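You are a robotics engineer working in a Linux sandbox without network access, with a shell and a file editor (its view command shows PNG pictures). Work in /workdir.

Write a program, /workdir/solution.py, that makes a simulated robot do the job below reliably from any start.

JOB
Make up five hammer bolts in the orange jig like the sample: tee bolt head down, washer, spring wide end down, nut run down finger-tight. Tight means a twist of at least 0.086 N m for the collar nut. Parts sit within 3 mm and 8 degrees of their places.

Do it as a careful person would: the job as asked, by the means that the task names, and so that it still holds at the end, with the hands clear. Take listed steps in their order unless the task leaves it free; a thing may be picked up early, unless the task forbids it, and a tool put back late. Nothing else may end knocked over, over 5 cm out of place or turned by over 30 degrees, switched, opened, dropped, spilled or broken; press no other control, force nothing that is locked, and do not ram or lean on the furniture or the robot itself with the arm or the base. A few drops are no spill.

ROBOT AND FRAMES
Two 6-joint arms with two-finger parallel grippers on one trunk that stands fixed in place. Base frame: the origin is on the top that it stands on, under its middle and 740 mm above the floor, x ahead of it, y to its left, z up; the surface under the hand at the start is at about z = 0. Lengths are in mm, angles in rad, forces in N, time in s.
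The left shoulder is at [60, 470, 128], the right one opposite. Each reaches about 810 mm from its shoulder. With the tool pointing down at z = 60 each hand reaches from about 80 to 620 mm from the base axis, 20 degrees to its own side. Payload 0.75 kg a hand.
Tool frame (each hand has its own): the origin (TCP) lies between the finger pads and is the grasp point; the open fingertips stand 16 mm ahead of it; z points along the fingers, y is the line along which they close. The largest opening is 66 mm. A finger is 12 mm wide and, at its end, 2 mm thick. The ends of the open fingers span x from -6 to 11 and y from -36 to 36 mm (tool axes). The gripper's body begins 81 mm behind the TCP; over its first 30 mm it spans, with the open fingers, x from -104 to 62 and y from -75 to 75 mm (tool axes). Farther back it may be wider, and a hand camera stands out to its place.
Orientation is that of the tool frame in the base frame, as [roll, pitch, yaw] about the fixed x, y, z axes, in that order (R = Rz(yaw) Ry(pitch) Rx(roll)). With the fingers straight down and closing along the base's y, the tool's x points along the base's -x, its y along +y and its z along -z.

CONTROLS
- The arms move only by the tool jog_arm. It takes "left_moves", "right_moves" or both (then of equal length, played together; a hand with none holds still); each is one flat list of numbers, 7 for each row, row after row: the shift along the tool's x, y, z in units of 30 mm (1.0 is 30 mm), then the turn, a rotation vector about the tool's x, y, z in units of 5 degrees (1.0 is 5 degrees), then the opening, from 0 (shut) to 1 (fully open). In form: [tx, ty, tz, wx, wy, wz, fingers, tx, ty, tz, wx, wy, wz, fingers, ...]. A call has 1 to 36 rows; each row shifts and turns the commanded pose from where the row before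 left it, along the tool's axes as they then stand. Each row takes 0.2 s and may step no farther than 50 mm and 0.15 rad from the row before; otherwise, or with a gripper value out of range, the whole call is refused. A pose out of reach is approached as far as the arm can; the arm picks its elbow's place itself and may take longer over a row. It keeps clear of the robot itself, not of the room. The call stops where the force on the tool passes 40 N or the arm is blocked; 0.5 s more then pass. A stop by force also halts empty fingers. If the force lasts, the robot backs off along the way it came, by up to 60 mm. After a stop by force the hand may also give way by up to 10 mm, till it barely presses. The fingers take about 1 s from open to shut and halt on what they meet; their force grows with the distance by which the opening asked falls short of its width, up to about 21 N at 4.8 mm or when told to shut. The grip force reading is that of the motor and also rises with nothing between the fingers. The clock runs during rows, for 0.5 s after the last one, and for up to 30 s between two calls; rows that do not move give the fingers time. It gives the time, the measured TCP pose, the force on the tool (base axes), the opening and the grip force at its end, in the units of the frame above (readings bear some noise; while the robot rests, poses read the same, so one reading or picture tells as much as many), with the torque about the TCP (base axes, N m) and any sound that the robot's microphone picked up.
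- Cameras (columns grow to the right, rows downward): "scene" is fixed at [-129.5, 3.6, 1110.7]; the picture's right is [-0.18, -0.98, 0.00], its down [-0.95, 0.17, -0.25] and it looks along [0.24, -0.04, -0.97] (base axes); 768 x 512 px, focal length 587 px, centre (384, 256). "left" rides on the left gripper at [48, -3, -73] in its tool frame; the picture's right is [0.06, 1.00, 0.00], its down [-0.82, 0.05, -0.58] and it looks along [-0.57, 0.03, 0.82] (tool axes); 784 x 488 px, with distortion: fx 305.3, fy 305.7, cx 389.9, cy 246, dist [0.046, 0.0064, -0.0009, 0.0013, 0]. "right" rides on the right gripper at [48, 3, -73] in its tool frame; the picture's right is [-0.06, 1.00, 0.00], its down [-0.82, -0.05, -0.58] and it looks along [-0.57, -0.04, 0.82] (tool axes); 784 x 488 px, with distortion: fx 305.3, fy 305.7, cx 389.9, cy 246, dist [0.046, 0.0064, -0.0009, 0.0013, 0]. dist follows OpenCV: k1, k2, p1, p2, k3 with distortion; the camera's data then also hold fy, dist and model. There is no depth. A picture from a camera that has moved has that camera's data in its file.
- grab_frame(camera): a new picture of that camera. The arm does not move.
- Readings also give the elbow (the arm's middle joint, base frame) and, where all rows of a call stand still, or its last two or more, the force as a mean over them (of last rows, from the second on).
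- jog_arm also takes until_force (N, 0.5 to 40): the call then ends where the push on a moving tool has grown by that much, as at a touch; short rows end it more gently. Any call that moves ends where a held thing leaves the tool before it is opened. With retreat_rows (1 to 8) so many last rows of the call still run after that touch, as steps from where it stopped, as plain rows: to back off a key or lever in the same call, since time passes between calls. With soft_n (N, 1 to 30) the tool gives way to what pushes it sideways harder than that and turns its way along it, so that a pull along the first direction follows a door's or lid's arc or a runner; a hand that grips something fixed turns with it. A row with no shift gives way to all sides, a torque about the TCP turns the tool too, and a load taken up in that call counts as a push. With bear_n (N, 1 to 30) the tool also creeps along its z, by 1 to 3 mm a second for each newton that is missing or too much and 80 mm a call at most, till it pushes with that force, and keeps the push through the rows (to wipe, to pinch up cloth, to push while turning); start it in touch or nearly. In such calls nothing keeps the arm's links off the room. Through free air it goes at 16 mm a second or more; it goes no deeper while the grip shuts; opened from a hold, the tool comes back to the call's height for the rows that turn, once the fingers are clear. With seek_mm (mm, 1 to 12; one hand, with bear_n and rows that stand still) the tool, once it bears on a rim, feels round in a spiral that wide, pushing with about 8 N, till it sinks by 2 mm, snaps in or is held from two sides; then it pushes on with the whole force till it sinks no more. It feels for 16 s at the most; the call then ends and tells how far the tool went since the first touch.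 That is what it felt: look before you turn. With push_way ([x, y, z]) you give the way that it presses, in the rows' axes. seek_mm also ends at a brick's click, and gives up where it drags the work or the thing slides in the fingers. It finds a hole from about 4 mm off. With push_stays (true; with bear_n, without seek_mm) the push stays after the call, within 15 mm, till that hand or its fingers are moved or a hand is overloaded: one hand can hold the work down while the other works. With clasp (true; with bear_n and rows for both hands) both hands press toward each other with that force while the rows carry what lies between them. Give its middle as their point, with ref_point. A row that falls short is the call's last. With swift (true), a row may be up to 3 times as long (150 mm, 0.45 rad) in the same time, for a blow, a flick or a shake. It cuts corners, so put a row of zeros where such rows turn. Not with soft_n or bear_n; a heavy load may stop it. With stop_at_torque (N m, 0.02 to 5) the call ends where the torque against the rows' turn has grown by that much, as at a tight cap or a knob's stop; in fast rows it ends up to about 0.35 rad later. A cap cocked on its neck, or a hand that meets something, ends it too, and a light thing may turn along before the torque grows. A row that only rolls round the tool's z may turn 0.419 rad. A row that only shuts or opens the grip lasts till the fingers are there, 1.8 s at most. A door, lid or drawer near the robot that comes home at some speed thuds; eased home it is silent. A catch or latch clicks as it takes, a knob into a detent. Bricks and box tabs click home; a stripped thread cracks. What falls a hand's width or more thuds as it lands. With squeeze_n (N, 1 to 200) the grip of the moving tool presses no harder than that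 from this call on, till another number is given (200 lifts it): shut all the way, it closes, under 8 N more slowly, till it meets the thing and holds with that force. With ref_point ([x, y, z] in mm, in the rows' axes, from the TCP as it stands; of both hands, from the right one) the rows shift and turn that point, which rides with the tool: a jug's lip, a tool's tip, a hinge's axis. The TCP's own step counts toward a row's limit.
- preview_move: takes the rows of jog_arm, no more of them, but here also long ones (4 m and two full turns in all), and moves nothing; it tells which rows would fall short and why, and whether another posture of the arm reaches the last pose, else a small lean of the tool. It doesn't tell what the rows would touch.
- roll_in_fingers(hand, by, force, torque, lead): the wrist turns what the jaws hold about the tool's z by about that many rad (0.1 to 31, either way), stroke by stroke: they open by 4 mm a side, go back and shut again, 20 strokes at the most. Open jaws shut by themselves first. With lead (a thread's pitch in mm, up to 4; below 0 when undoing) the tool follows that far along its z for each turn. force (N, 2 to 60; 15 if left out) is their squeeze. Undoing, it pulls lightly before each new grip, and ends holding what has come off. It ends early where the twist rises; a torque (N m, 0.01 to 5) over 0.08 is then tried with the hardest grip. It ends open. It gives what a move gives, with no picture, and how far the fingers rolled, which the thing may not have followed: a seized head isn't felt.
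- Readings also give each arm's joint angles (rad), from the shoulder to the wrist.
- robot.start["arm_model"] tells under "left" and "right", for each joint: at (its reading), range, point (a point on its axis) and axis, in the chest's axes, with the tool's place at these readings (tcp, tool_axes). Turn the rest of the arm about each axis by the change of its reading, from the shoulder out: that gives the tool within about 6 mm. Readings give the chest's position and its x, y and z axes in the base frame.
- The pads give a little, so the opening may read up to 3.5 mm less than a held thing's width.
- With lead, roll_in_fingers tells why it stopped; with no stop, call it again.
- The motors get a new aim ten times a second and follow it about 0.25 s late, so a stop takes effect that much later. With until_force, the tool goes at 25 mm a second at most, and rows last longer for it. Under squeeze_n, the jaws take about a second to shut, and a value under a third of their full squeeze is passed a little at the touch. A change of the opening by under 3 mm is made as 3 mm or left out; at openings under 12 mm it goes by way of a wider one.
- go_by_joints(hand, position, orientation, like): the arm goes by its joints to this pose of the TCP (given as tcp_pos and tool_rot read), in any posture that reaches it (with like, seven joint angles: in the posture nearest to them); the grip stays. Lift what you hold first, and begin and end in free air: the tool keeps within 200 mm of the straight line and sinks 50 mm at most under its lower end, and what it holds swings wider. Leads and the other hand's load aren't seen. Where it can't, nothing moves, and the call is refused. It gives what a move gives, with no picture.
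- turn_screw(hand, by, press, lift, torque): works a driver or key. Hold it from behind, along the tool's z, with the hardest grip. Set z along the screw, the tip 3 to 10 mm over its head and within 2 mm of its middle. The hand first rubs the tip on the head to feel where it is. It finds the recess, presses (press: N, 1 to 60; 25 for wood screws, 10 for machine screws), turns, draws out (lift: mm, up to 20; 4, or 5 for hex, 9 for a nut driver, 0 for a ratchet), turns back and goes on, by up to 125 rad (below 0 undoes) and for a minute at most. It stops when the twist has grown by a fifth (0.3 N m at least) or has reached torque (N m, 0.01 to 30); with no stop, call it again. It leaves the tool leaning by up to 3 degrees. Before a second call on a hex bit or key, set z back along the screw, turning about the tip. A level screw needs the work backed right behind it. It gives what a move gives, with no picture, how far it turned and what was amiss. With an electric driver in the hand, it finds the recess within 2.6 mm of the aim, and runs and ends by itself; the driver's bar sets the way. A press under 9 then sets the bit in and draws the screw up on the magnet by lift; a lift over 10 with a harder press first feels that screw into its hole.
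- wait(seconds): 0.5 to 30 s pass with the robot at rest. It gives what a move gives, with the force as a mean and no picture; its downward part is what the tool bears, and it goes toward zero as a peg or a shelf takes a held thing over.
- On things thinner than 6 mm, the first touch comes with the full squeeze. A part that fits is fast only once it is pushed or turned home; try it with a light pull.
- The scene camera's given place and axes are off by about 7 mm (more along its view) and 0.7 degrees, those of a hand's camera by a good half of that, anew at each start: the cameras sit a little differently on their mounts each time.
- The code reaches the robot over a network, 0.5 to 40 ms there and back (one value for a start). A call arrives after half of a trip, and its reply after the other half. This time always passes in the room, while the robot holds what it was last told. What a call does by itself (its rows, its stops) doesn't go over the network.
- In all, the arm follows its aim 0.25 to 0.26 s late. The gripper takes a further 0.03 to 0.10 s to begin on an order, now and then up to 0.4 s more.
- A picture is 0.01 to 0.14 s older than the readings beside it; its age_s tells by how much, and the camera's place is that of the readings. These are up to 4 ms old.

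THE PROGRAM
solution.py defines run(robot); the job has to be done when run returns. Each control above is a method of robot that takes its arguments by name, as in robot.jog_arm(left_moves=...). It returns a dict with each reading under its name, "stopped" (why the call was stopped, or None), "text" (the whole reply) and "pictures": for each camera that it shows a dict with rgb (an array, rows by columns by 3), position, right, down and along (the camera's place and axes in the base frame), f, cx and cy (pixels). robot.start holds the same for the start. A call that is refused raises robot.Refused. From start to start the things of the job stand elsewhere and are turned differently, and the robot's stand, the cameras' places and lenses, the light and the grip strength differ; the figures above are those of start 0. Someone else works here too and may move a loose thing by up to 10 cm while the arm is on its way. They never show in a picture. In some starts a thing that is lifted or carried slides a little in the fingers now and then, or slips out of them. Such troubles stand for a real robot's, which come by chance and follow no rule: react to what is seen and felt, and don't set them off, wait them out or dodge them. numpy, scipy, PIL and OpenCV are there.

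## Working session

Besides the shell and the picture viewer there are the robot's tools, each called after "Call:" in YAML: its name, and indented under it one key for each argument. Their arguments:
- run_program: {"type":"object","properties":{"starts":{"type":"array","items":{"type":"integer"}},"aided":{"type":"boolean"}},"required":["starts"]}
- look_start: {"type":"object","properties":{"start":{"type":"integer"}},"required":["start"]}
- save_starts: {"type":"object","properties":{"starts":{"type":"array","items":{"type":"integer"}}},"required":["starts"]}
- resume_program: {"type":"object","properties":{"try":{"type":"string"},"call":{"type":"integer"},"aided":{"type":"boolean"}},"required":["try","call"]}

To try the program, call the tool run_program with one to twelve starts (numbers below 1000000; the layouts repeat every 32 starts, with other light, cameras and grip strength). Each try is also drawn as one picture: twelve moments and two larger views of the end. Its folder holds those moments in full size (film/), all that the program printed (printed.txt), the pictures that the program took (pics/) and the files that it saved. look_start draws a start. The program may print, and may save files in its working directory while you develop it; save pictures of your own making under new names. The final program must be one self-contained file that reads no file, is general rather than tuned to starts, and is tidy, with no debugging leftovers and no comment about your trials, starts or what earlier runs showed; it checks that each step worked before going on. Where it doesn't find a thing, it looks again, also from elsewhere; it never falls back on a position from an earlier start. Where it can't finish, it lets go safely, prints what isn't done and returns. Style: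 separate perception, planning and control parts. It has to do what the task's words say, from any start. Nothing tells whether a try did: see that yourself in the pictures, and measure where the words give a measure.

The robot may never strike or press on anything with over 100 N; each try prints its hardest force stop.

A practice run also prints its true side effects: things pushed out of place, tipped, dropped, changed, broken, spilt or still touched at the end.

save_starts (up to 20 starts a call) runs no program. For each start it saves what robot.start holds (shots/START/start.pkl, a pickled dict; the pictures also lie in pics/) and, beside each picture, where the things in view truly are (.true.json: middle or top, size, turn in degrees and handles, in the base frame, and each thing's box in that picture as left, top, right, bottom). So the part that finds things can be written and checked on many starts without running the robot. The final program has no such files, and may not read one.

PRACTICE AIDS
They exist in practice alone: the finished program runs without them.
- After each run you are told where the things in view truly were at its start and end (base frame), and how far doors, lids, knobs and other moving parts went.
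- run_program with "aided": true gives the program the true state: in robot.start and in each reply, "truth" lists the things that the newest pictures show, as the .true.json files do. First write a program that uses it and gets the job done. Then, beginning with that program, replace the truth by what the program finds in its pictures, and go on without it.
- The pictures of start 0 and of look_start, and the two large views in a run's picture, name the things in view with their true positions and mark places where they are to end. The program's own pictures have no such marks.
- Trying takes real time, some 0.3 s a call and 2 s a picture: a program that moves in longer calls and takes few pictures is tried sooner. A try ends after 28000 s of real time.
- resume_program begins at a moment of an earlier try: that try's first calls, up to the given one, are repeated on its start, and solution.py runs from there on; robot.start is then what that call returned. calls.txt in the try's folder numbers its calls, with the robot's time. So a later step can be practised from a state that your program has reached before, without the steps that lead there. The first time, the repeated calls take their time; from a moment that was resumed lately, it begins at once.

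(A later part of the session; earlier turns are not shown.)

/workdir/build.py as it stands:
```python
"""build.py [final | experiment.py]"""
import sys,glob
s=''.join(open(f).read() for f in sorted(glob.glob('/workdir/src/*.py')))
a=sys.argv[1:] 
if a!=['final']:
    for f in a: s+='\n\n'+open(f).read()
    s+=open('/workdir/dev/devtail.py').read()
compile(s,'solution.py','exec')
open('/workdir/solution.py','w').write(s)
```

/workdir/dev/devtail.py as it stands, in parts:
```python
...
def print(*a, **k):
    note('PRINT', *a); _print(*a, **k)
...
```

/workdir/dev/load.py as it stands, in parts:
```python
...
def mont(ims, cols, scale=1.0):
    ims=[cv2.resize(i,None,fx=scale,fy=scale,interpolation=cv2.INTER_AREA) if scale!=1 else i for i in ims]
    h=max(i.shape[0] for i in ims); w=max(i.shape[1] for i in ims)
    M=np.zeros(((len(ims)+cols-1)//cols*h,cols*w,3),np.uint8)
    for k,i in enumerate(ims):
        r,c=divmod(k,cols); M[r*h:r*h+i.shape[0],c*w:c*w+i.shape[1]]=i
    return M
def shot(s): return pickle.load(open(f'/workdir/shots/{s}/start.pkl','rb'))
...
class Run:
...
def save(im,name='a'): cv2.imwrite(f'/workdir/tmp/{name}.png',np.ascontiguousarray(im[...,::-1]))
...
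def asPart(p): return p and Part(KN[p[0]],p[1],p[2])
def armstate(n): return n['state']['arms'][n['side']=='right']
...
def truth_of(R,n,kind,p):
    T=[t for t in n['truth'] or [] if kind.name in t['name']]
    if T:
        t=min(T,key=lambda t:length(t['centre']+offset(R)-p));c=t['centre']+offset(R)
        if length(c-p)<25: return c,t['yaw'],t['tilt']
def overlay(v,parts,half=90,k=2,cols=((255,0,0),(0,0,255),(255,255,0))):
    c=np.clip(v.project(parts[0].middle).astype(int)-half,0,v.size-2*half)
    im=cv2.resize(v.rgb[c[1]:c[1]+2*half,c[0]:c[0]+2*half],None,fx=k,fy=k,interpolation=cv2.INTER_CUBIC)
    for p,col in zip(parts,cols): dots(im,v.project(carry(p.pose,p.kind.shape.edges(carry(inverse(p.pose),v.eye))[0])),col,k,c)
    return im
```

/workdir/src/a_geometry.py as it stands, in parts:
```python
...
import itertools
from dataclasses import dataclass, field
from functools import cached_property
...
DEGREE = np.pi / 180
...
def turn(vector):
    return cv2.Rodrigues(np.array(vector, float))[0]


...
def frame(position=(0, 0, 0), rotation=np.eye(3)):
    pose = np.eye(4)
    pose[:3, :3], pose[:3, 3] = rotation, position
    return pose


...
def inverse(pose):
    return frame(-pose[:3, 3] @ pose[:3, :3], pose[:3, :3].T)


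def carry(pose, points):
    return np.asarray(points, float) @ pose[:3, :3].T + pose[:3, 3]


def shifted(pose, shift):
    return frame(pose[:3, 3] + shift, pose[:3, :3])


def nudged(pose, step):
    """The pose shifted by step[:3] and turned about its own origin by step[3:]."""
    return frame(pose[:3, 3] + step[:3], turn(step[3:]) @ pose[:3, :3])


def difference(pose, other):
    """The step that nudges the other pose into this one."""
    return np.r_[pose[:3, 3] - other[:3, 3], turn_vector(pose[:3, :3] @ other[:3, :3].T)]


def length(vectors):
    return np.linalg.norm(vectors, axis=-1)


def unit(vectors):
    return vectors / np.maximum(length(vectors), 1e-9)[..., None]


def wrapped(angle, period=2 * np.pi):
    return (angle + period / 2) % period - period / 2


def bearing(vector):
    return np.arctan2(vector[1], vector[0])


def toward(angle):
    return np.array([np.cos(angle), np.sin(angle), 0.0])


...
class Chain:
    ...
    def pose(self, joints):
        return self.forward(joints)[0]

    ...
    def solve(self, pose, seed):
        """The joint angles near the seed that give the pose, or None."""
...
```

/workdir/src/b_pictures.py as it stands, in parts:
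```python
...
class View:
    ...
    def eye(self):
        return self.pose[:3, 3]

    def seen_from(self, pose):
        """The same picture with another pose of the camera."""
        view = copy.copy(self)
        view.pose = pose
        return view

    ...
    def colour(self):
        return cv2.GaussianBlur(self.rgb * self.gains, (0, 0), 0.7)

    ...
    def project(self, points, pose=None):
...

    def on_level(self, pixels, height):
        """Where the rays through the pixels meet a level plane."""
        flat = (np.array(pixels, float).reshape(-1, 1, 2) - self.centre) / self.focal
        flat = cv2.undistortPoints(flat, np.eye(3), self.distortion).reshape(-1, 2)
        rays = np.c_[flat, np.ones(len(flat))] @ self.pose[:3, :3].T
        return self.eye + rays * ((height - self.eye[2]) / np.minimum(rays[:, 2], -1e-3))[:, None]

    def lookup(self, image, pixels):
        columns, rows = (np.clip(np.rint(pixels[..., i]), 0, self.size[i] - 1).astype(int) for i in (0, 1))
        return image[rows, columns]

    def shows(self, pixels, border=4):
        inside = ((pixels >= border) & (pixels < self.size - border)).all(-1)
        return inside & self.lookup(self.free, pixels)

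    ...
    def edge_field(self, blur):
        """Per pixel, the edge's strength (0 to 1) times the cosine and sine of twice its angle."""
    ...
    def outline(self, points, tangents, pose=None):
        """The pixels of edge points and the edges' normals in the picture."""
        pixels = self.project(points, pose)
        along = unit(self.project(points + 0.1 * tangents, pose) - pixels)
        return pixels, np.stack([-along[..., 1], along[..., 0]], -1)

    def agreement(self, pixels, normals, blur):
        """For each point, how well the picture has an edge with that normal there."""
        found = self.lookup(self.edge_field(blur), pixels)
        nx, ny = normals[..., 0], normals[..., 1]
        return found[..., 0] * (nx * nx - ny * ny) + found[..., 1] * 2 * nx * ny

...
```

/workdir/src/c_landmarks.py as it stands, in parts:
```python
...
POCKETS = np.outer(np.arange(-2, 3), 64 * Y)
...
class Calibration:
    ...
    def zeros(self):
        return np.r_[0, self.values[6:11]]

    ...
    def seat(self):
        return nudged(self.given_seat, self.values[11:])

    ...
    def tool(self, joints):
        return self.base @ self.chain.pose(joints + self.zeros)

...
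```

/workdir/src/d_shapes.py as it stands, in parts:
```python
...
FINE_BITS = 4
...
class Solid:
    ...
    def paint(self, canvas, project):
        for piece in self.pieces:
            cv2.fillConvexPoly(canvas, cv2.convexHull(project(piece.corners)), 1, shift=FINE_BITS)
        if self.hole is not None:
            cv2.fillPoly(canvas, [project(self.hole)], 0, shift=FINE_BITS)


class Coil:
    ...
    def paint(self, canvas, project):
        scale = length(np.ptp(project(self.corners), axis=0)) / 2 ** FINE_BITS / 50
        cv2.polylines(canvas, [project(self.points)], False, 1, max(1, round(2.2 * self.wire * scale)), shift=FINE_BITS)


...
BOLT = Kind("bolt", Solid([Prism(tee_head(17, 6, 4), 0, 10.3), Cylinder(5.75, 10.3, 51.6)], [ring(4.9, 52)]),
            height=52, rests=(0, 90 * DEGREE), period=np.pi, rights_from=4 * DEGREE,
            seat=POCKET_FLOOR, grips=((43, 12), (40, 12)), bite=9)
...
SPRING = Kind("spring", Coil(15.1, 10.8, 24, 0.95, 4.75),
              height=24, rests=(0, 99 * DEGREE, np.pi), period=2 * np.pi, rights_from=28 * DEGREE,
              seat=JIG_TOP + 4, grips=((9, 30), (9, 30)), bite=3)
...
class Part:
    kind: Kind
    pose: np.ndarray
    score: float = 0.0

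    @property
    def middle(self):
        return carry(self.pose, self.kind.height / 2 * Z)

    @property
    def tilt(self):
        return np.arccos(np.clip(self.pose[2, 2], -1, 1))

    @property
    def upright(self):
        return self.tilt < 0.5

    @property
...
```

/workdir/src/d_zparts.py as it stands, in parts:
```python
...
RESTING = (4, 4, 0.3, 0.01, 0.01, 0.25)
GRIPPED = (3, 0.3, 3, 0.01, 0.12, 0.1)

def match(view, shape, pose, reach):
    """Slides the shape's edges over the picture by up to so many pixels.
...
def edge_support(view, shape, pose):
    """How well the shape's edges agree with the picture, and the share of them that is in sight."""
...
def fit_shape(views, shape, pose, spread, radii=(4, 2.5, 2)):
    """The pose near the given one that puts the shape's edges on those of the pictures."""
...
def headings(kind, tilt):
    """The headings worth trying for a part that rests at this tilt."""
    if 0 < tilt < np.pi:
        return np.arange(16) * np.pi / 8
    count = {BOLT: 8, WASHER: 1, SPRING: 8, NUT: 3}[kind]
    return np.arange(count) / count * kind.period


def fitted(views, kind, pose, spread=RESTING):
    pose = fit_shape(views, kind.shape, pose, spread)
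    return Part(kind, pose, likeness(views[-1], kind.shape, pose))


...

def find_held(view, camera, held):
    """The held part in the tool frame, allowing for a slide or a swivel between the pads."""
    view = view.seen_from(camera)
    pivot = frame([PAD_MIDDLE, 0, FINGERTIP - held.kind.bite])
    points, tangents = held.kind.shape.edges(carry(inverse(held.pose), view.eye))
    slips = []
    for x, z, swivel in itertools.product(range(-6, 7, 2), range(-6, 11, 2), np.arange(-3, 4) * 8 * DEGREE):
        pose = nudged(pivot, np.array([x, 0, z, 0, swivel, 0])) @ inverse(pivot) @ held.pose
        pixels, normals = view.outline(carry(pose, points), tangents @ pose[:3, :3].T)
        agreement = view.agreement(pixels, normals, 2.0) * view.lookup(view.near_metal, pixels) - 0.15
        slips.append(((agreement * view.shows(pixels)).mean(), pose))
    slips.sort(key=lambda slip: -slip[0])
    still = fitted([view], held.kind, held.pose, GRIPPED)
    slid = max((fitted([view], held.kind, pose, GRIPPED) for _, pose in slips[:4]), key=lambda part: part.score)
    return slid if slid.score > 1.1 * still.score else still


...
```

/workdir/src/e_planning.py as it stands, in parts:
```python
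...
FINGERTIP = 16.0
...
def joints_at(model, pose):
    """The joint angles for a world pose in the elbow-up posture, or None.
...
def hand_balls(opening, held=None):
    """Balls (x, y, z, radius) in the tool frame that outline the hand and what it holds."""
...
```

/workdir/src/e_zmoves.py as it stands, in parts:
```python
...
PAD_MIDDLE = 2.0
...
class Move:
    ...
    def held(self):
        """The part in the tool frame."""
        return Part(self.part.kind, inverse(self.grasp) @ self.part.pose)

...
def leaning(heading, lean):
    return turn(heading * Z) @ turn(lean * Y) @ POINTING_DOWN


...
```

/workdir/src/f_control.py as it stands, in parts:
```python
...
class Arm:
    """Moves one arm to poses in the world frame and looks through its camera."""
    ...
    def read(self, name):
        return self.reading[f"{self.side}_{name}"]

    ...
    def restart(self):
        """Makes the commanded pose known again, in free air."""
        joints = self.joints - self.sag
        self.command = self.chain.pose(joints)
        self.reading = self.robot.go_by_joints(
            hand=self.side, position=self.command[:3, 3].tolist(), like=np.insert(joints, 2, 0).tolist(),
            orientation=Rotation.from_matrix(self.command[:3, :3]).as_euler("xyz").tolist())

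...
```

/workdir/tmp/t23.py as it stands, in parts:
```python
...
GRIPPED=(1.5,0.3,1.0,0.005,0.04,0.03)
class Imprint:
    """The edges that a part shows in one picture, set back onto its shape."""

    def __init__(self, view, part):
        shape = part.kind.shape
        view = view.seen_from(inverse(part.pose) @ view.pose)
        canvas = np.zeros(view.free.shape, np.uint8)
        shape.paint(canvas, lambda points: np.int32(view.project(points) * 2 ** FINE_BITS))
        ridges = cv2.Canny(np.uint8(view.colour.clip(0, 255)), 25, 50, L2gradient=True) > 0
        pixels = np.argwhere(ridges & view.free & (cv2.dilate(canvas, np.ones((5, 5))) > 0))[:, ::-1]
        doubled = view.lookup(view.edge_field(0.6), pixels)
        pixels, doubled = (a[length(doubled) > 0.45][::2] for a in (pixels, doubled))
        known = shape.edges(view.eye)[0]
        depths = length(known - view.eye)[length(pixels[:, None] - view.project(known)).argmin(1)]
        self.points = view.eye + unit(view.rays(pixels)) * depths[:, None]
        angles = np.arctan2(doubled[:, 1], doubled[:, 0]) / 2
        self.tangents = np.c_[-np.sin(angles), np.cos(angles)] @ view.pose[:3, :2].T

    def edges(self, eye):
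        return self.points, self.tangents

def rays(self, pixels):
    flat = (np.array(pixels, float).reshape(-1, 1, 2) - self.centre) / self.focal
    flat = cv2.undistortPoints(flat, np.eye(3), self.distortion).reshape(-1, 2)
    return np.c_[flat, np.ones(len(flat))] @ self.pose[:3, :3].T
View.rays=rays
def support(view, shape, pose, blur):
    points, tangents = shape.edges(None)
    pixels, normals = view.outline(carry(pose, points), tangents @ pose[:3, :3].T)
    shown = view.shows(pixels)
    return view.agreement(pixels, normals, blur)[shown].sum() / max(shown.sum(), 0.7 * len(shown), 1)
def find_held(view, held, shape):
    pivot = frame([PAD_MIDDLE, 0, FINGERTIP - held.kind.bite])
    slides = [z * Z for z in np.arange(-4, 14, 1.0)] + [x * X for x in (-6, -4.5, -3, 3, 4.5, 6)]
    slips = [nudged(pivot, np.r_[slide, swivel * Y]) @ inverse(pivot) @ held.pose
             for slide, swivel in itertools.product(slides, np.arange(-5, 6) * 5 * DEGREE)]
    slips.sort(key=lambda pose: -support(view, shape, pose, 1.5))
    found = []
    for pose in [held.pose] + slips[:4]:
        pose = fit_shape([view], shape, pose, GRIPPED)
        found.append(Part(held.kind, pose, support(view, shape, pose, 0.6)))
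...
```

```bash
cd /workdir && cat > tmp/t27.py <<'E'
exec(open('/workdir/tmp/t26.py').read().split("s=ch.shoulder")[0])
import json
s=ch.shoulder
def pts(p,op):
    b=hand_balls(op);q=carry(p,b[:,:3]);return length((q-s)[:,:2]),q[:,2],b[:,3]
F=[pts(p,op) for n,p,op,bad,b in P if n=='s' and b];O=[pts(p,op) for n,p,op,bad,b in P if n=='s' and not bad]
def c(A,R,H): return np.array([(np.maximum(r-R,z-H)-w).min() for r,z,w in A])
res=[]
G={(R,H):(c(F,R,H),c(O,R,H)) for R in range(60,170,5) for H in list(range(20,240,10))}
for (R1,H1),(R2,H2) in itertools.product(G,G):
    if R1>R2 and H1<H2:
        f=np.minimum(G[R1,H1][0],G[R2,H2][0]);o=np.minimum(G[R1,H1][1],G[R2,H2][1])
        res.append(((f>2).sum(),(o<2).sum(),R1,H1,R2,H2))
for k in (0,1,2,4,8): print(sorted((r for r in res if r[0]<=k),key=lambda r:r[1])[:3])
L=[]
for st in range(32):
    T={}
    for f in glob.glob(f'/workdir/shots/{st}/**/*.true.json',recursive=True):
        d=json.load(open(f));d=d if isinstance(d,list) else d.get('things',d)
        for t in d: T[tuple(t['centre'])]=t['name']
    L+=[(round(length([c[0]-60,abs(c[1])-470])),st,n[-6:]) for c,n in T.items()]
print(sorted(L)[:14])
E
python3 tmp/t27.py
```

```text
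[(np.int64(0), np.int64(42), 120, 80, 80, 180), (np.int64(0), np.int64(42), 120, 80, 80, 190), (np.int64(0), np.int64(42), 120, 80, 80, 200)]
[(np.int64(1), np.int64(41), 115, 90, 75, 170), (np.int64(1), np.int64(41), 115, 90, 75, 180), (np.int64(1), np.int64(41), 115, 90, 75, 190)]
[(np.int64(2), np.int64(37), 115, 80, 80, 190), (np.int64(2), np.int64(37), 115, 80, 80, 200), (np.int64(2), np.int64(37), 115, 80, 80, 210)]
[(np.int64(4), np.int64(30), 115, 70, 80, 210), (np.int64(4), np.int64(30), 115, 70, 80, 220), (np.int64(4), np.int64(30), 115, 70, 80, 230)]
[(np.int64(8), np.int64(22), 115, 60, 80, 200), (np.int64(7), np.int64(22), 115, 60, 80, 210), (np.int64(7), np.int64(22), 115, 60, 80, 220)]
[(131, 8, 'e bolt'), (134, 18, 'spring'), (135, 31, 'spring'), (137, 11, 'e bolt'), (137, 23, 'e bolt'), (138, 19, 'spring'), (139, 5, 'spring'), (139, 25, 'e bolt'), (143, 9, 'e bolt'), (147, 1, 'spring'), (147, 5, 'spring'), (147, 23, 'spring'), (148, 11, 'spring'), (150, 20, 'spring')]
```

```bash
cd /workdir && cat > tmp/x21.py <<'E'
def run(robot):
    import re
    arm = Arm(robot, "right"); arm.restart()
    def row(a, b):
        s = difference(inverse(a) @ b, np.eye(4)); return [*s[:3] / 30, *s[3:] / (5 * DEGREE), op / 66]
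    class M:
        chain = arm.chain; base = np.eye(4)
        def joints_for(s, pose, seed): return arm.chain.solve(pose, seed)
    az = 0.75
    first = robot.start["right_tcp_pos"][0] > 325
    for op, z in ((28, 33), (46, 17))[first:][:1]:
      for h in (0, 30, 90, 150, 180):
        line = []
        for lean in (-45, -35, -25, -16, -8, 0, 8, 16, 25, 35, 45):
            best = '  -'
            for r in (150, 140, 130, 120, 110, 100):
                low = frame(arm.chain.shoulder * [1, 1, 0] + r * toward(az) + z * Z, leaning(az + h * DEGREE, lean * DEGREE)); top = shifted(low, 100 * Z)
                j = joints_at(M(), top)
                if j is None or joints_at(M(), low) is None: best += 'k'; break
                j0 = arm.joints
                stops = [arm.command] + [shifted(arm.chain.pose(j0 + (j - j0) * s), 90 * np.sin(np.pi * s) * Z) for s in np.arange(1, 7) / 6] + [shifted(top, -25 * k * Z) for k in range(1, 5)]
                o = robot.preview_move(right_moves=np.round([row(a, b) for a, b in zip(stops, stops[1:])], 6).ravel().tolist())
                m = re.search(r'short: row ([\d, ]+)\(', o["text"])
                if m and max(int(x) for x in m.group(1).split(',')) >= 6: break
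                best = str(r)
            line.append(best.ljust(4))
        print(op, z, 'h', str(h).ljust(3), *line)
    print({k: v for k, v in o.items() if k != 'text'})
E
python3 build.py tmp/x21.py
```

```text
(no output)
```

Call:
run_program:
  starts: [0,3]

```text
start 0: the program ran to its end; ended at 1 s after 25 calls; force stops 0; side effects: none; picture: runs/016_start0/film.png
truly, at the start (base frame, mm): tee bolt middle [91.0, 261.0, 26.0], turned -32.0 degrees; wide washer middle [350.0, 345.0, 20.0], turned -90.0 degrees; cone spring middle [172.0, -239.0, 12.0], turned -70.0 degrees; tee bolt middle [215.0, 285.0, 32.0], turned -90.0 degrees; wide washer middle [350.0, 285.0, 20.0], turned -90.0 degrees; cone spring middle [168.0, -316.0, 12.0], turned 15.0 degrees; tee bolt middle [237.0, 94.0, 26.0], turned 165.0 degrees; wide washer middle [350.0, 225.0, 20.0], turned -90.0 degrees; cone spring middle [340.0, -375.0, 12.0], turned 51.0 degrees; tee bolt middle [275.0, 315.0, 32.0], turned -90.0 degrees; wide washer middle [410.0, 315.0, 20.0], turned -90.0 degrees; cone spring middle [288.0, -289.0, 12.0], turned 147.0 degrees; tee bolt middle [275.0, 255.0, 32.0], turned -90.0 degrees; wide washer middle [410.0, 255.0, 20.0], turned -90.0 degrees; cone spring middle [230.0, -262.0, 12.0], turned -172.0 degrees; collar nut middle [381.0, -179.0, 7.0], turned 128.0 degrees
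truly, at the end (base frame, mm): tee bolt middle [91.0, 261.0, 26.0], turned -32.0 degrees; wide washer middle [350.0, 345.0, 20.0], turned -90.0 degrees; cone spring middle [172.0, -239.0, 12.0], turned -70.0 degrees; tee bolt middle [215.0, 285.0, 32.0], turned -90.0 degrees; wide washer middle [350.0, 285.0, 20.0], turned -90.0 degrees; cone spring middle [168.0, -316.0, 12.0], turned 15.0 degrees; tee bolt middle [237.0, 94.0, 26.0], turned 165.0 degrees; wide washer middle [350.0, 225.0, 20.0], turned -90.0 degrees; cone spring middle [340.0, -375.0, 12.0], turned 51.0 degrees; tee bolt middle [275.0, 315.0, 32.0], turned -90.0 degrees; wide washer middle [410.0, 315.0, 20.0], turned -90.0 degrees; cone spring middle [288.0, -289.0, 12.0], turned 147.0 degrees; tee bolt middle [275.0, 255.0, 32.0], turned -90.0 degrees; wide washer middle [410.0, 255.0, 20.0], turned -90.0 degrees; cone spring middle [230.0, -262.0, 12.0], turned -172.0 degrees; collar nut middle [381.0, -179.0, 7.0], turned 128.0 degrees
46 17 h 0     -k   -k   -k   -k   -k   -k   -k   -k 140k 130  130 
46 17 h 30    -k   -k   -k   -k   -k   -k   -k   -k 150k 150  150 
46 17 h 90    -    -    -    -k   -k   -k   -k   -k   -k   -k   -k
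46 17 h 150 150  150  150    -k   -k   -k   -k   -k   -k   -k   -k
46 17 h 180   -k   -k   -k   -k   -k   -k   -k   -k   -k   -k   -k
{'stopped': None, 'right hand would fall short': "row 8, 9, 10 (row 8: the arm would meet the robot's body; short by 27.0 mm and 0.0 rad; another posture of the arm reaches the last pose)", 'pictures': {}}
calls 25 cpu 0 wall 3

start 3: the program ran to its end; ended at 2 s after 24 calls; force stops 0; side effects: none; picture: runs/016_start3/film.png
truly, at the start (base frame, mm): tee bolt middle [223.0, 411.0, 26.0], turned -150.0 degrees; wide washer middle [350.0, 345.0, 20.0], turned -90.0 degrees; cone spring middle [209.0, -195.0, 12.0], turned -111.0 degrees; tee bolt middle [215.0, 285.0, 32.0], turned -90.0 degrees; wide washer middle [350.0, 285.0, 20.0], turned -90.0 degrees; cone spring middle [122.0, -322.0, 12.0], turned -5.0 degrees; tee bolt middle [215.0, 225.0, 32.0], turned -90.0 degrees; wide washer middle [350.0, 225.0, 20.0], turned -90.0 degrees; cone spring middle [331.0, -426.0, 12.0], turned 33.0 degrees; tee bolt middle [275.0, 315.0, 32.0], turned -90.0 degrees; wide washer middle [410.0, 315.0, 20.0], turned -90.0 degrees; cone spring middle [192.0, -274.0, 12.0], turned 111.0 degrees; wide washer middle [410.0, 255.0, 20.0], turned -90.0 degrees; cone spring middle [280.0, -344.0, 12.0], turned -151.0 degrees; collar nut middle [344.0, -261.0, 7.0], turned 98.0 degrees; collar nut middle [411.0, -190.0, 7.0], turned 74.0 degrees
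truly, at the end (base frame, mm): tee bolt middle [223.0, 411.0, 26.0], turned -150.0 degrees; wide washer middle [350.0, 345.0, 20.0], turned -90.0 degrees; cone spring middle [209.0, -195.0, 12.0], turned -111.0 degrees; tee bolt middle [215.0, 285.0, 32.0], turned -90.0 degrees; wide washer middle [350.0, 285.0, 20.0], turned -90.0 degrees; cone spring middle [122.0, -322.0, 12.0], turned -5.0 degrees; tee bolt middle [215.0, 225.0, 32.0], turned -90.0 degrees; wide washer middle [350.0, 225.0, 20.0], turned -90.0 degrees; cone spring middle [331.0, -426.0, 12.0], turned 33.0 degrees; tee bolt middle [275.0, 315.0, 32.0], turned -90.0 degrees; wide washer middle [410.0, 315.0, 20.0], turned -90.0 degrees; cone spring middle [192.0, -274.0, 12.0], turned 111.0 degrees; wide washer middle [410.0, 255.0, 20.0], turned -90.0 degrees; cone spring middle [280.0, -344.0, 12.0], turned -151.0 degrees; collar nut middle [344.0, -261.0, 7.0], turned 98.0 degrees; collar nut middle [411.0, -190.0, 7.0], turned 74.0 degrees
46 17 h 0     -k   -k   -k   -k   -k   -k   -k   -k 140k 130  140 
46 17 h 30    -k   -k   -k   -k   -k   -k   -k   -k 150k 150  150 
46 17 h 90    -    -    -    -k   -k   -k   -k   -k   -k   -k   -k
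46 17 h 150 150  150  150    -k   -k   -k   -k   -k   -k   -k   -k
46 17 h 180   -k   -k   -k   -k   -k   -k   -k   -k   -k   -k   -k
{'stopped': None, 'right hand would fall short': "row 7, 8, 9, 10 (row 7: the arm would meet the robot's body; short by 4.0 mm and 0.0 rad; another posture of the arm reaches the last pose)", 'pictures': {}}
calls 24 cpu 0 wall 3
```

```bash
cd /workdir && python3 - <<'E'
exec(open('/workdir/dev/load.py').read())
import json
ims=[shot(s)['pictures']['scene']['rgb'] for s in (8,18,31,5)]
save(mont(ims,2,.8))
for st in range(32):
    T={}
    for f in glob.glob(f'/workdir/shots/{st}/**/*.true.json',recursive=True):
        d=json.load(open(f));d=d if isinstance(d,list) else d.get('things',d)
        for t in d: T[tuple(t['centre'])]=t['name']
    L=[(round(length([c[0]-60,abs(c[1])-470])),round(np.arctan2(470-abs(c[1]),c[0]-60)/DEGREE),n[-6:]) for c,n in T.items()]
    w=np.array([c for c,n in T.items() if 'washer' in n])
    L=[l for l in L if l[0]<165]
    if L: print(st,w.min(0)[:2]-[350,225],L)
E
```

```text
1 [0. 0.] [(147, 25, 'spring')]
3 [0. 0.] [(160, 67, 'spring')]
4 [0. 0.] [(157, 40, 'spring')]
5 [-50.   0.] [(163, 50, 'e bolt'), (147, 88, 'spring'), (139, 42, 'spring')]
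6 [0. 0.] [(155, 77, 'e bolt')]
8 [0. 0.] [(131, 91, 'e bolt')]
9 [0. 0.] [(143, 27, 'e bolt'), (156, 60, 'spring')]
10 [  0. 100.] [(157, 9, 'e bolt')]
11 [-100.    0.] [(137, 66, 'e bolt'), (160, 70, 'spring'), (148, 16, 'spring')]
12 [-50.   0.] [(163, 50, 'e bolt')]
13 [  0. 100.] [(157, 9, 'e bolt')]
18 [-50.   0.] [(163, 50, 'e bolt'), (134, 93, 'spring')]
19 [0. 0.] [(138, 69, 'spring')]
20 [0. 0.] [(150, 32, 'spring')]
21 [  0. 100.] [(157, 9, 'e bolt')]
23 [-50.  50.] [(137, 74, 'e bolt'), (147, 72, 'spring')]
24 [  0. 100.] [(157, 9, 'e bolt')]
25 [-50.   0.] [(163, 50, 'e bolt'), (139, 75, 'e bolt'), (162, 29, 'spring')]
26 [0. 0.] [(150, 102, 'e bolt')]
29 [0. 0.] [(158, 22, 'spring')]
30 [  0. 100.] [(157, 9, 'e bolt')]
31 [0. 0.] [(135, 57, 'spring')]
```

View /workdir/tmp/a.png

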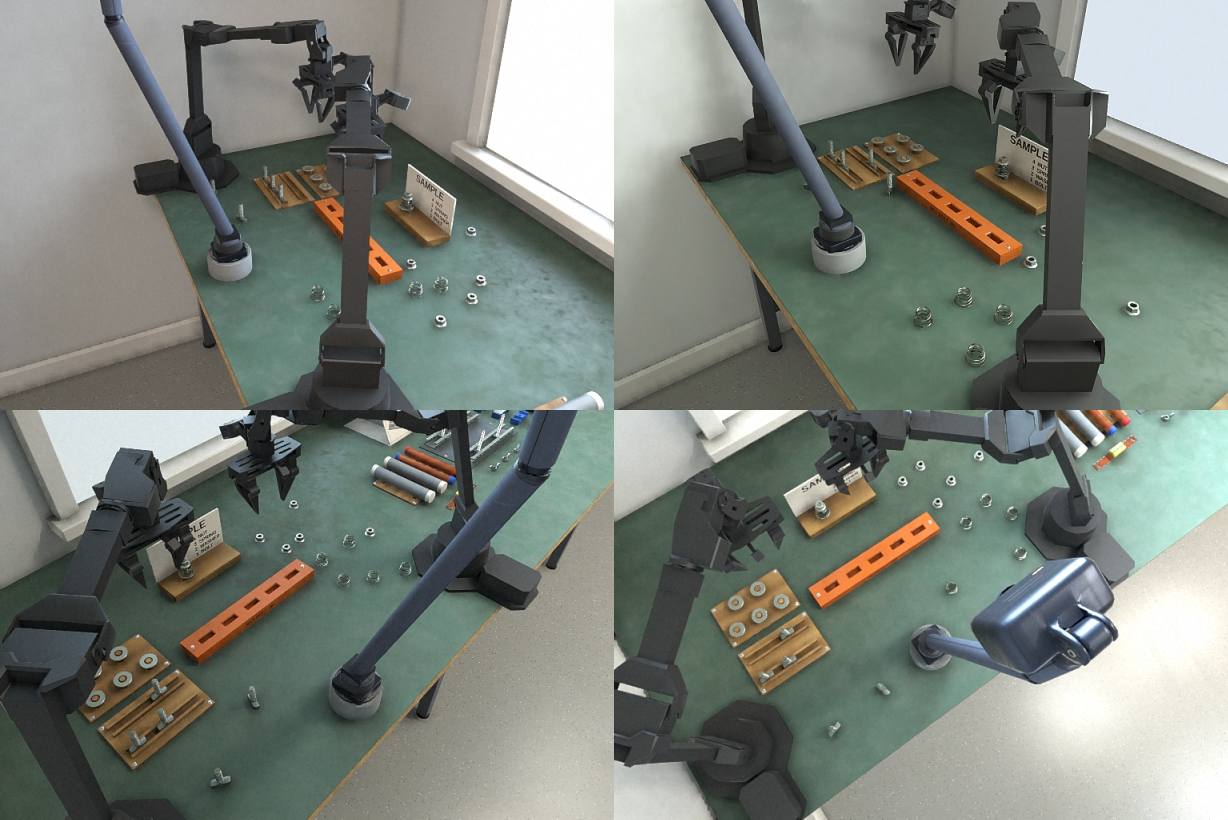

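```bash
cd /workdir && cat > tmp/x21.py <<'E'
def run(robot):
    import re
    global ELBOW_OUTWARD
    ELBOW_OUTWARD = 999
    arm = Arm(robot, "right"); arm.restart()
    def row(a, b):
        s = difference(inverse(a) @ b, np.eye(4)); return [*s[:3] / 30, *s[3:] / (5 * DEGREE), op / 66]
    class M:
        chain = arm.chain; base = np.eye(4)
        def joints_for(s, pose, seed): return arm.chain.solve(pose, seed)
    def ok(r):
        rot = leaning(az + h * DEGREE, lean * DEGREE)
        low = frame(arm.chain.shoulder * [1, 1, 0] + r * toward(az) + (kind.grips[0][0] - 3) * Z - rot @ [2, 0, 16 - kind.bite], rot); top = shifted(low, 80 * Z)
        j = joints_at(M(), top)
        if j is None or joints_at(M(), low) is None: return False
        j0 = arm.joints
        stops = [arm.command] + [shifted(arm.chain.pose(j0 + (j - j0) * s), 90 * np.sin(np.pi * s) * Z) for s in np.arange(1, 7) / 6] + [shifted(top, -20 * k * Z) for k in range(1, 5)]
        o = robot.preview_move(right_moves=np.round([row(a, b) for a, b in zip(stops, stops[1:])], 6).ravel().tolist())
        m = re.search(r'short: row ([\d, ]+)\(', o["text"])
        return not (m and max(int(x) for x in m.group(1).split(',')) >= 6)
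    for kind, op, az, hs in ((BOLT, 28, 1.2, (0, 15, 30, 60, 150, 180)), (SPRING, 46, 1.2, (0, 15, 30, 60, 150, 180)), (SPRING, 46, 0.4, (0, 180)), (SPRING, 30, 1.2, (0,))):
      for h in hs:
        line = []
        for lean in (-45, -35, -25, -16, -8, 0, 8, 16, 25, 35, 45, 55):
            lo, hi = 90, 170
            for _ in range(5):
                mid = (lo + hi) / 2
                if ok(mid): hi = mid
                else: lo = mid
            line.append(str(round(hi)).ljust(3) if hi < 170 else ' - ')
        print(kind.name, op, az, 'h', str(h).ljust(3), *line)
E
python3 build.py tmp/x21.py
```

```text
(no output)
```

Call:
run_program:
  starts: [0]

```text
start 0: the program ran to its end; ended at 12 s after 558 calls; force stops 0; side effects: none; picture: runs/017_start0/film.png
truly, at the start (base frame, mm): tee bolt middle [91.0, 261.0, 26.0], turned -32.0 degrees; wide washer middle [350.0, 345.0, 20.0], turned -90.0 degrees; cone spring middle [172.0, -239.0, 12.0], turned -70.0 degrees; tee bolt middle [215.0, 285.0, 32.0], turned -90.0 degrees; wide washer middle [350.0, 285.0, 20.0], turned -90.0 degrees; cone spring middle [168.0, -316.0, 12.0], turned 15.0 degrees; tee bolt middle [237.0, 94.0, 26.0], turned 165.0 degrees; wide washer middle [350.0, 225.0, 20.0], turned -90.0 degrees; cone spring middle [340.0, -375.0, 12.0], turned 51.0 degrees; tee bolt middle [275.0, 315.0, 32.0], turned -90.0 degrees; wide washer middle [410.0, 315.0, 20.0], turned -90.0 degrees; cone spring middle [288.0, -289.0, 12.0], turned 147.0 degrees; tee bolt middle [275.0, 255.0, 32.0], turned -90.0 degrees; wide washer middle [410.0, 255.0, 20.0], turned -90.0 degrees; cone spring middle [230.0, -262.0, 12.0], turned -172.0 degrees; collar nut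 middle [381.0, -179.0, 7.0], turned 128.0 degrees
truly, at the end (base frame, mm): tee bolt middle [91.0, 261.0, 26.0], turned -32.0 degrees; wide washer middle [350.0, 345.0, 20.0], turned -90.0 degrees; cone spring middle [172.0, -239.0, 12.0], turned -70.0 degrees; tee bolt middle [215.0, 285.0, 32.0], turned -90.0 degrees; wide washer middle [350.0, 285.0, 20.0], turned -90.0 degrees; cone spring middle [168.0, -316.0, 12.0], turned 15.0 degrees; tee bolt middle [237.0, 94.0, 26.0], turned 165.0 degrees; wide washer middle [350.0, 225.0, 20.0], turned -90.0 degrees; cone spring middle [340.0, -375.0, 12.0], turned 51.0 degrees; tee bolt middle [275.0, 315.0, 32.0], turned -90.0 degrees; wide washer middle [410.0, 315.0, 20.0], turned -90.0 degrees; cone spring middle [288.0, -289.0, 12.0], turned 147.0 degrees; tee bolt middle [275.0, 255.0, 32.0], turned -90.0 degrees; wide washer middle [410.0, 255.0, 20.0], turned -90.0 degrees; cone spring middle [230.0, -262.0, 12.0], turned -172.0 degrees; collar nut middle [381.0, -179.0, 7.0], turned 128.0 degrees
bolt 28 1.2 h 0    -   -   -  140 132 125 120 120 120 122 122 122
bolt 28 1.2 h 15   -   -  162 152 142 132 125 122 122 122 122 122
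bolt 28 1.2 h 30   -   -   -  165 155 145 140 132 130 132 132 132
bolt 28 1.2 h 60   -   -   -   -  162 160 158 155 152 148 142 140
bolt 28 1.2 h 150 140 138 140 148 152 158 165  -   -   -   -   - 
bolt 28 1.2 h 180  -   -   -   -   -   -   -   -   -   -   -   - 
spring 46 1.2 h 0    -   -   -   -  162 135 125 120 120 120 120 118
spring 46 1.2 h 15   -   -   -   -  155 140 130 122 120 120 120 120
spring 46 1.2 h 30   -   -   -   -  162 155 145 138 128 128 128 128
spring 46 1.2 h 60   -   -   -   -   -  168 162 158 155 148 140 138
spring 46 1.2 h 150 140 135 138 148 158 168  -   -   -   -   -   - 
spring 46 1.2 h 180  -   -   -   -   -   -   -   -   -   -   -   - 
spring 46 0.4 h 0    -   -   -   -  145 138 128 122 122 122 122 122
spring 46 0.4 h 180  -   -   -   -   -   -   -   -   -   -   -   - 
spring 30 1.2 h 0    -   -   -   -  162 135 125 120 120 120 120 118
calls 558 cpu 7 wall 56
```

```bash
cd /workdir && awk '$1>=840' runs/014_start1/notes.txt | cut -c1-120 | head -60; python3 - <<'E'
exec(open('/workdir/dev/load.py').read())
R=Run('014_start1')
for i in range(839,846):
    nm,k,o=R.log[i-1]
    if nm=='jog_arm':
        m=np.reshape(k['right_moves'],(-1,7));print(i,len(m),(m[:,5].sum()*5*DEGREE).round(3),o['right_joint angles'][6],o['right_torque'],o['right_wrist_force'],o['right_gripper_width'],o['clock'],o['stopped'])
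E
```

```text
840 stroke 1.27 -0.12 0.10 73.68 stopped in row 10 (right hand): the torque grew by the amount asked; the commanded pose
841 step 1.30 -0.03 0.00
842 step 1.35 0.02 0.00
843 step 1.38 0.28 0.00
845 nut 37.96 0.45 [0.4 -0.3 52.2] 52.60 0.52 True
847 PRINT [1, 4, 2, 2, 2]
847 PRINT calls 847 cpu 154 wall 790
839 2 0.0 -2.546 [0.1, -0.17, 0.06] [-1.1, -0.7, -0.3] 17.1 1459.2 None
840 30 5.236 -1.274 [0.2, -0.13, -0.11] [-2.8, -4.2, -0.1] 17.2 1461.5 stopped in row 10 (right hand): the torque grew by the amount asked; the commanded pose is now the measured one
841 1 0.05 -1.248 [-0.16, 0.1, -0.04] [1.0, 1.6, 0.4] 17.1 1462.3 None
842 1 0.05 -1.194 [-0.15, 0.08, 0.02] [-0.1, 1.6, 0.0] 17.1 1463.0 None
843 1 0.05 -1.164 [-0.17, 0.21, 0.27] [1.3, 0.5, -0.5] 17.1 1463.8 None
844 2 0.0 -1.138 [-0.17, 0.07, -0.01] [1.7, 0.7, 0.8] 31.1 1464.9 None
```

```bash
cd /workdir && python3 - <<'E'
import re
def sub(f,a,b,n=1):
    s=open(f).read(); assert a in s,(f,a); open(f,'w').write(s.replace(a,b,n))
sub('src/a_geometry.py','from dataclasses import dataclass, field','import re\nfrom dataclasses import dataclass, field, replace')
sub('src/b_pictures.py','''    def on_level(self, pixels, height):
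        """Where the rays through the pixels meet a level plane."""
        flat = (np.array(pixels, float).reshape(-1, 1, 2) - self.centre) / self.focal
        flat = cv2.undistortPoints(flat, np.eye(3), self.distortion).reshape(-1, 2)
        rays = np.c_[flat, np.ones(len(flat))] @ self.pose[:3, :3].T
''','''    def rays(self, pixels):
        flat = (np.array(pixels, float).reshape(-1, 1, 2) - self.centre) / self.focal
        flat = cv2.undistortPoints(flat, np.eye(3), self.distortion).reshape(-1, 2)
        return np.c_[flat, np.ones(len(flat))] @ self.pose[:3, :3].T

    def on_level(self, pixels, height):
        """Where the rays through the pixels meet a level plane."""
        rays = self.rays(pixels)
''')
sub('src/d_shapes.py','''    score: float = 0.0

''','''    score: float = 0.0
    imprint: object = None

    def at(self, pose):
        return replace(self, pose=pose)

''')
s=open('src/d_zparts.py').read()
s=s[:s.index('def find_held')].replace('GRIPPED = (3, 0.3, 3, 0.01, 0.12, 0.1)','GRIPPED = (1.5, 0.3, 1, 0.005, 0.04, 0.03)\nSEATED = (3, 3, 1.5, 0.03, 0.03, 0.1)')
s+='''class Imprint:
    """The edges that a part shows in one close picture, set back onto its shape."""

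    def __init__(self, view, part):
        view = view.seen_from(inverse(part.pose) @ view.pose)
        canvas = np.zeros(view.free.shape, np.uint8)
        part.kind.shape.paint(canvas, lambda points: np.int32(view.project(points) * 2 ** FINE_BITS))
        ridges = cv2.Canny(np.uint8(view.colour.clip(0, 255)), 25, 50, L2gradient=True) > 0
        pixels = np.argwhere(ridges & view.free & (cv2.dilate(canvas, np.ones((5, 5))) > 0))[::2, ::-1]
        known = part.kind.shape.edges(view.eye)[0]
        depths = length(known - view.eye)[length(pixels[:, None] - view.project(known)).argmin(1)]
        doubled = view.lookup(view.edge_field(0.6), pixels)
        angles = np.arctan2(doubled[:, 1], doubled[:, 0]) / 2
        self.points = view.eye + unit(view.rays(pixels)) * depths[:, None]
        self.tangents = np.c_[-np.sin(angles), np.cos(angles)] @ view.pose[:3, :2].T

    def edges(self, eye):
        return self.points, self.tangents

    def support(self, view, pose, blur):
        pixels, normals = view.outline(carry(pose, self.points), self.tangents @ pose[:3, :3].T)
        shown = view.shows(pixels)
        return view.agreement(pixels, normals, blur)[shown].sum() / max(shown.sum(), 0.7 * len(shown))


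def find_again(view, part, others, spread):
    """A part by its imprint: near its last pose, or near one of the others if that fits clearly better."""
    others = sorted(others, key=lambda pose: -part.imprint.support(view, pose, 1.5))
    poses = [fit_shape([view], part.imprint, pose, spread) for pose in [part.pose] + others[:4]]
    scores = np.array([part.imprint.support(view, pose, 0.6) for pose in poses])
    best = np.argmax(scores * [1.1, 1, 1, 1, 1])
    return replace(part, pose=poses[best], score=scores[best])


def find_held(view, held):
    """The held part in the tool frame, allowing for a slide or a swivel between the pads."""
    pivot = frame([PAD_MIDDLE, 0, FINGERTIP - held.kind.bite])
    slides = [z * Z for z in range(-4, 14)] + [x * X + z * Z for x in (-6, -4, -2, 2, 4, 6) for z in (0, 4)]
    slips = [nudged(pivot, np.r_[slide, swivel * Y]) @ inverse(pivot) @ held.pose
             for slide, swivel in itertools.product(slides, np.arange(-5, 6) * 5 * DEGREE)]
    return find_again(view.seen_from(inverse(view.tool) @ view.pose), held, slips, GRIPPED)


def find_let_go(view, part):
    """A part that has just been let go over its seat."""
    level = turn(np.cross(part.pose[:3, 2], Z)) @ part.pose[:3, :3]
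    seated = frame([*part.pose[:2, 3], part.kind.seat], level)
    shifts = itertools.product(np.arange(-3, 4) * 1.5, np.arange(-3, 4) * 1.5, (0, 4, 8))
    return find_again(view, part.at(seated), [shifted(seated, shift) for shift in shifts], SEATED)


def find_stacked(view, kind, pocket, heights):
    """The part of this kind that best fits the picture on the pocket's axis, at one of the heights."""
    spins = [np.pi / 2] if kind is BOLT else headings(kind, 0)
    tries = [match(view, kind.shape, frame(pocket + height * Z, turn(spin * Z)), 6)
             for height in heights for spin in spins]
    tries.sort(key=lambda item: -item[0])
    return max((fitted([view], kind, pose, SEATED) for _, pose in tries[:3]), key=lambda part: part.score)
'''
open('src/d_zparts.py','w').write(s)
E
cat > tmp/t28.py <<'E'
exec(open('/workdir/dev/load.py').read())
for nm in sys.argv[1:]:
  R=Run(nm);prev=None
  for n in R.notes:
    h=asPart(armstate(n)['held'])
    if n['tag']=='low':
        v0=R.view(n);p0=min((asPart(p) for p in n['state']['loose']),key=lambda p:length(p.middle-v0.tool[:3,3]));p0=fitted([v0],p0.kind,p0.pose);im=Imprint(v0,p0)
    if n['tag']=='over': held=h;held.imprint=im
    if n['tag']=='seated':
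        v=R.view(n);p=held.at(v.tool@held.pose);pk=POCKETS[np.argmin(length(POCKETS-p.middle))]
        f=find_let_go(v,p);t=truth_of(R,n,p.kind,p.middle)
        print(nm[4:],n['call'],p.kind.name,round(f.score,2),(f.pose[:3,3]-pk-p.kind.seat*Z).round(1),round(f.tilt/DEGREE),'true',t and ((t[0]-pk-(p.kind.seat+p.kind.height/2)*Z).round(1),t[2]))
E
python3 tmp/t28.py 014_start0 014_start3 014_start1 | sort -k3,3 -s
```

```text
start0 102 bolt 0.13 [-3.  -6.1  9.9] 1 true (array([9., 2., 3.]), 24)
start0 128 bolt 0.21 [-1.2  2.7 11.7] 1 true (array([4., 1., 8.]), 15)
start0 157 bolt 0.2 [-4.9  2.5  4.2] 2 true (array([-11.,   7.,  11.]), 8)
start0 176 bolt 0.34 [-0.5  0.8  2.9] 1 true (array([ 0., -2.,  4.]), 21)
start3 99 bolt 0.52 [ 0.2 -1.5 -0.5] 0 true (array([0., 0., 0.]), 0)
start3 121 bolt 0.47 [ 1.3 -0.6  0.1] 0 true (array([0., 0., 0.]), 0)
start3 194 bolt 0.54 [ 0.3 -0.5  0.1] 0 true (array([ 0., -1.,  0.]), 0)
start3 223 bolt 0.55 [ 1.2 -1.2 -0.5] 0 true (array([ 0., -1.,  0.]), 0)
start3 270 bolt 0.49 [ 2.2  0.  -2.8] 1 true (array([0., 0., 0.]), 0)
start3 440 spring 0.49 [ 0.4 -1.7 -1.5] 1 true (array([-1. , -2. , -0.6]), 0)
start3 454 spring 0.39 [ 0.4 -0.4 -0.4] 2 true (array([ 0. ,  1. , -0.6]), 0)
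start3 474 spring 0.52 [-0.1 -0.8 -0.6] 0 true (array([-1. , -1. , -0.6]), 0)
start3 501 spring 0.43 [-0.5 -2.9  3.3] 1 true (array([ 0. , -1. , -0.6]), 0)
start3 516 spring 0.42 [ 1.4  2.8 -0.3] 1 true (array([ 1. ,  3. , -0.6]), 0)
start3 524 spring 0.39 [ 0.2 -0.6 -0.1] 1 true (array([ 1. ,  1. , -0.6]), 0)
start3 290 washer 0.72 [0.1 0.3 0.5] 0 true (array([0. , 0. , 0.4]), 0)
start3 309 washer 0.71 [-0.2 -0.2  0.8] 1 true (array([0. , 0. , 0.4]), 0)
start3 318 washer 0.74 [-0.8  1.3  0.6] 1 true (array([-1. ,  1. ,  0.4]), 0)
start3 345 washer 0.7 [-0.1  0.1  0.3] 0 true (array([0. , 0. , 0.4]), 0)
start3 374 washer 0.68 [ 0.5 -0.6  0.7] 0 true (array([ 1. , -1. ,  0.4]), 0)
start3 384 washer 0.69 [-0.9  2.2  0.7] 0 true (array([-1. ,  2. ,  0.4]), 0)
start3 422 washer 0.72 [ 0.3  0.5 -0.9] 1 true (array([0. , 0. , 0.4]), 0)Traceback (most recent call last):
  File "/workdir/tmp/t28.py", line 7, in <module>
    v0=R.view(n);p0=min((asPart(p) for p in n['state']['loose']),key=lambda p:length(p.middle-v0.tool[:3,3]));p0=fitted([v0],p0.kind,p0.pose);im=Imprint(v0,p0)
                                                                                                                                                 ~~~~~~~^^^^^^^
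  File "ALL", line 978, in __init__
  File "ALL", line 204, in rays
cv2.error: OpenCV(4.12.0) /io/opencv/modules/calib3d/src/undistort.dispatch.cpp:347: error: (-215:Assertion failed) CV_IS_MAT(_src) && CV_IS_MAT(_dst) && (_src->rows == 1 || _src->cols == 1) && (_dst->rows == 1 || _dst->cols == 1) && _src->cols + _src->rows - 1 == _dst->rows + _dst->cols - 1 && (CV_MAT_TYPE(_src->type) == CV_32FC2 || CV_MAT_TYPE(_src->type) == CV_64FC2) && (CV_MAT_TYPE(_dst->type) == CV_32FC2 || CV_MAT_TYPE(_dst->type) == CV_64FC2) in function 'cvUndistortPointsInternal'
```

```bash
cd /workdir && cat > tmp/t29.py <<'E'
exec(open('/workdir/dev/load.py').read())
ims=[]
for nm in sys.argv[1:]:
  R=Run(nm);prev=None
  for n in R.notes:
    h=asPart(armstate(n)['held'])
    if n['tag']=='low':
        v0=R.view(n);p0=min((asPart(p) for p in n['state']['loose']),key=lambda p:length(p.middle-v0.tool[:3,3]))
    if n['tag']=='over': held=h;held.imprint=Imprint(v0,fitted([v0],p0.kind,p0.pose))
    if n['tag']=='seated' and held.kind is SPRING and n['call']<650:
        v=R.view(n);p=held.at(v.tool@held.pose);pk=POCKETS[np.argmin(length(POCKETS-p.middle))]
        t=truth_of(R,n,p.kind,p.middle)
        S=(3,3,.05,.002,.002,.3)
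        level = turn(np.cross(p.pose[:3, 2], Z)) @ p.pose[:3, :3]
        seated = frame(pk+p.kind.seat*Z, level)
        f=find_again(v,p.at(seated),[shifted(seated,[x,y,0]) for x in np.arange(-4,5) for y in np.arange(-4,5)],S)
        tries=[match(v,SPRING.shape,seated@frame(rotation=turn(a*Z)),12) for a in np.arange(16)*np.pi/8];tries.sort(key=lambda x:-x[0])
        g=[fit_shape([v],SPRING.shape,q,S) for _,q in tries[:4]];g=max((Part(SPRING,q,edge_support(v,SPRING.shape,q)[0]) for q in g),key=lambda p:p.score)
        print(nm[4:],n['call'],round(f.score,2),(f.pose[:3,3]-pk).round(1)[:2],'model',round(g.score,2),(g.pose[:3,3]-pk).round(1)[:2],round(wrapped(bearing(g.pose[:3,0])-bearing(seated[:3,0]))/DEGREE),'true',t and ((t[0]-pk).round(1)[:2],t[2]))
        ims.append(overlay(v,[g],half=75,k=3))
save(mont(ims[:6],3))
E
python3 tmp/t29.py 014_start3 014_start1
```

```text
start3 440 0.49 [ 0.2 -2.1] model 0.53 [ 0.2 -2.1] 7 true (array([-1., -2.]), 0)
start3 454 0.44 [1.2 0.1] model 0.43 [1.8 2.3] 8 true (array([0., 1.]), 0)
start3 474 0.51 [-0.9 -1. ] model 0.52 [-0.2 -1.3] -1 true (array([-1., -1.]), 0)
start3 501 0.43 [ 0. -2.] model 0.44 [-0.8 -2. ] -71 true (array([ 0., -1.]), 0)
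start3 516 0.41 [0.9 2.1] model 0.4 [2.2 3.3] -68 true (array([1., 3.]), 0)
start3 524 0.43 [ 1.1 -0.1] model 0.42 [ 0.9 -0.1] -50 true (array([1., 1.]), 0)
start3 599 0.48 [-1.1  2. ] model 0.51 [-0.7  1.2] 23 true (array([-1.,  1.]), 0)
start1 626 0.44 [-0.9 -2. ] model 0.48 [-0.1 -0.6] 0 true (array([-1., -1.]), 0)
```

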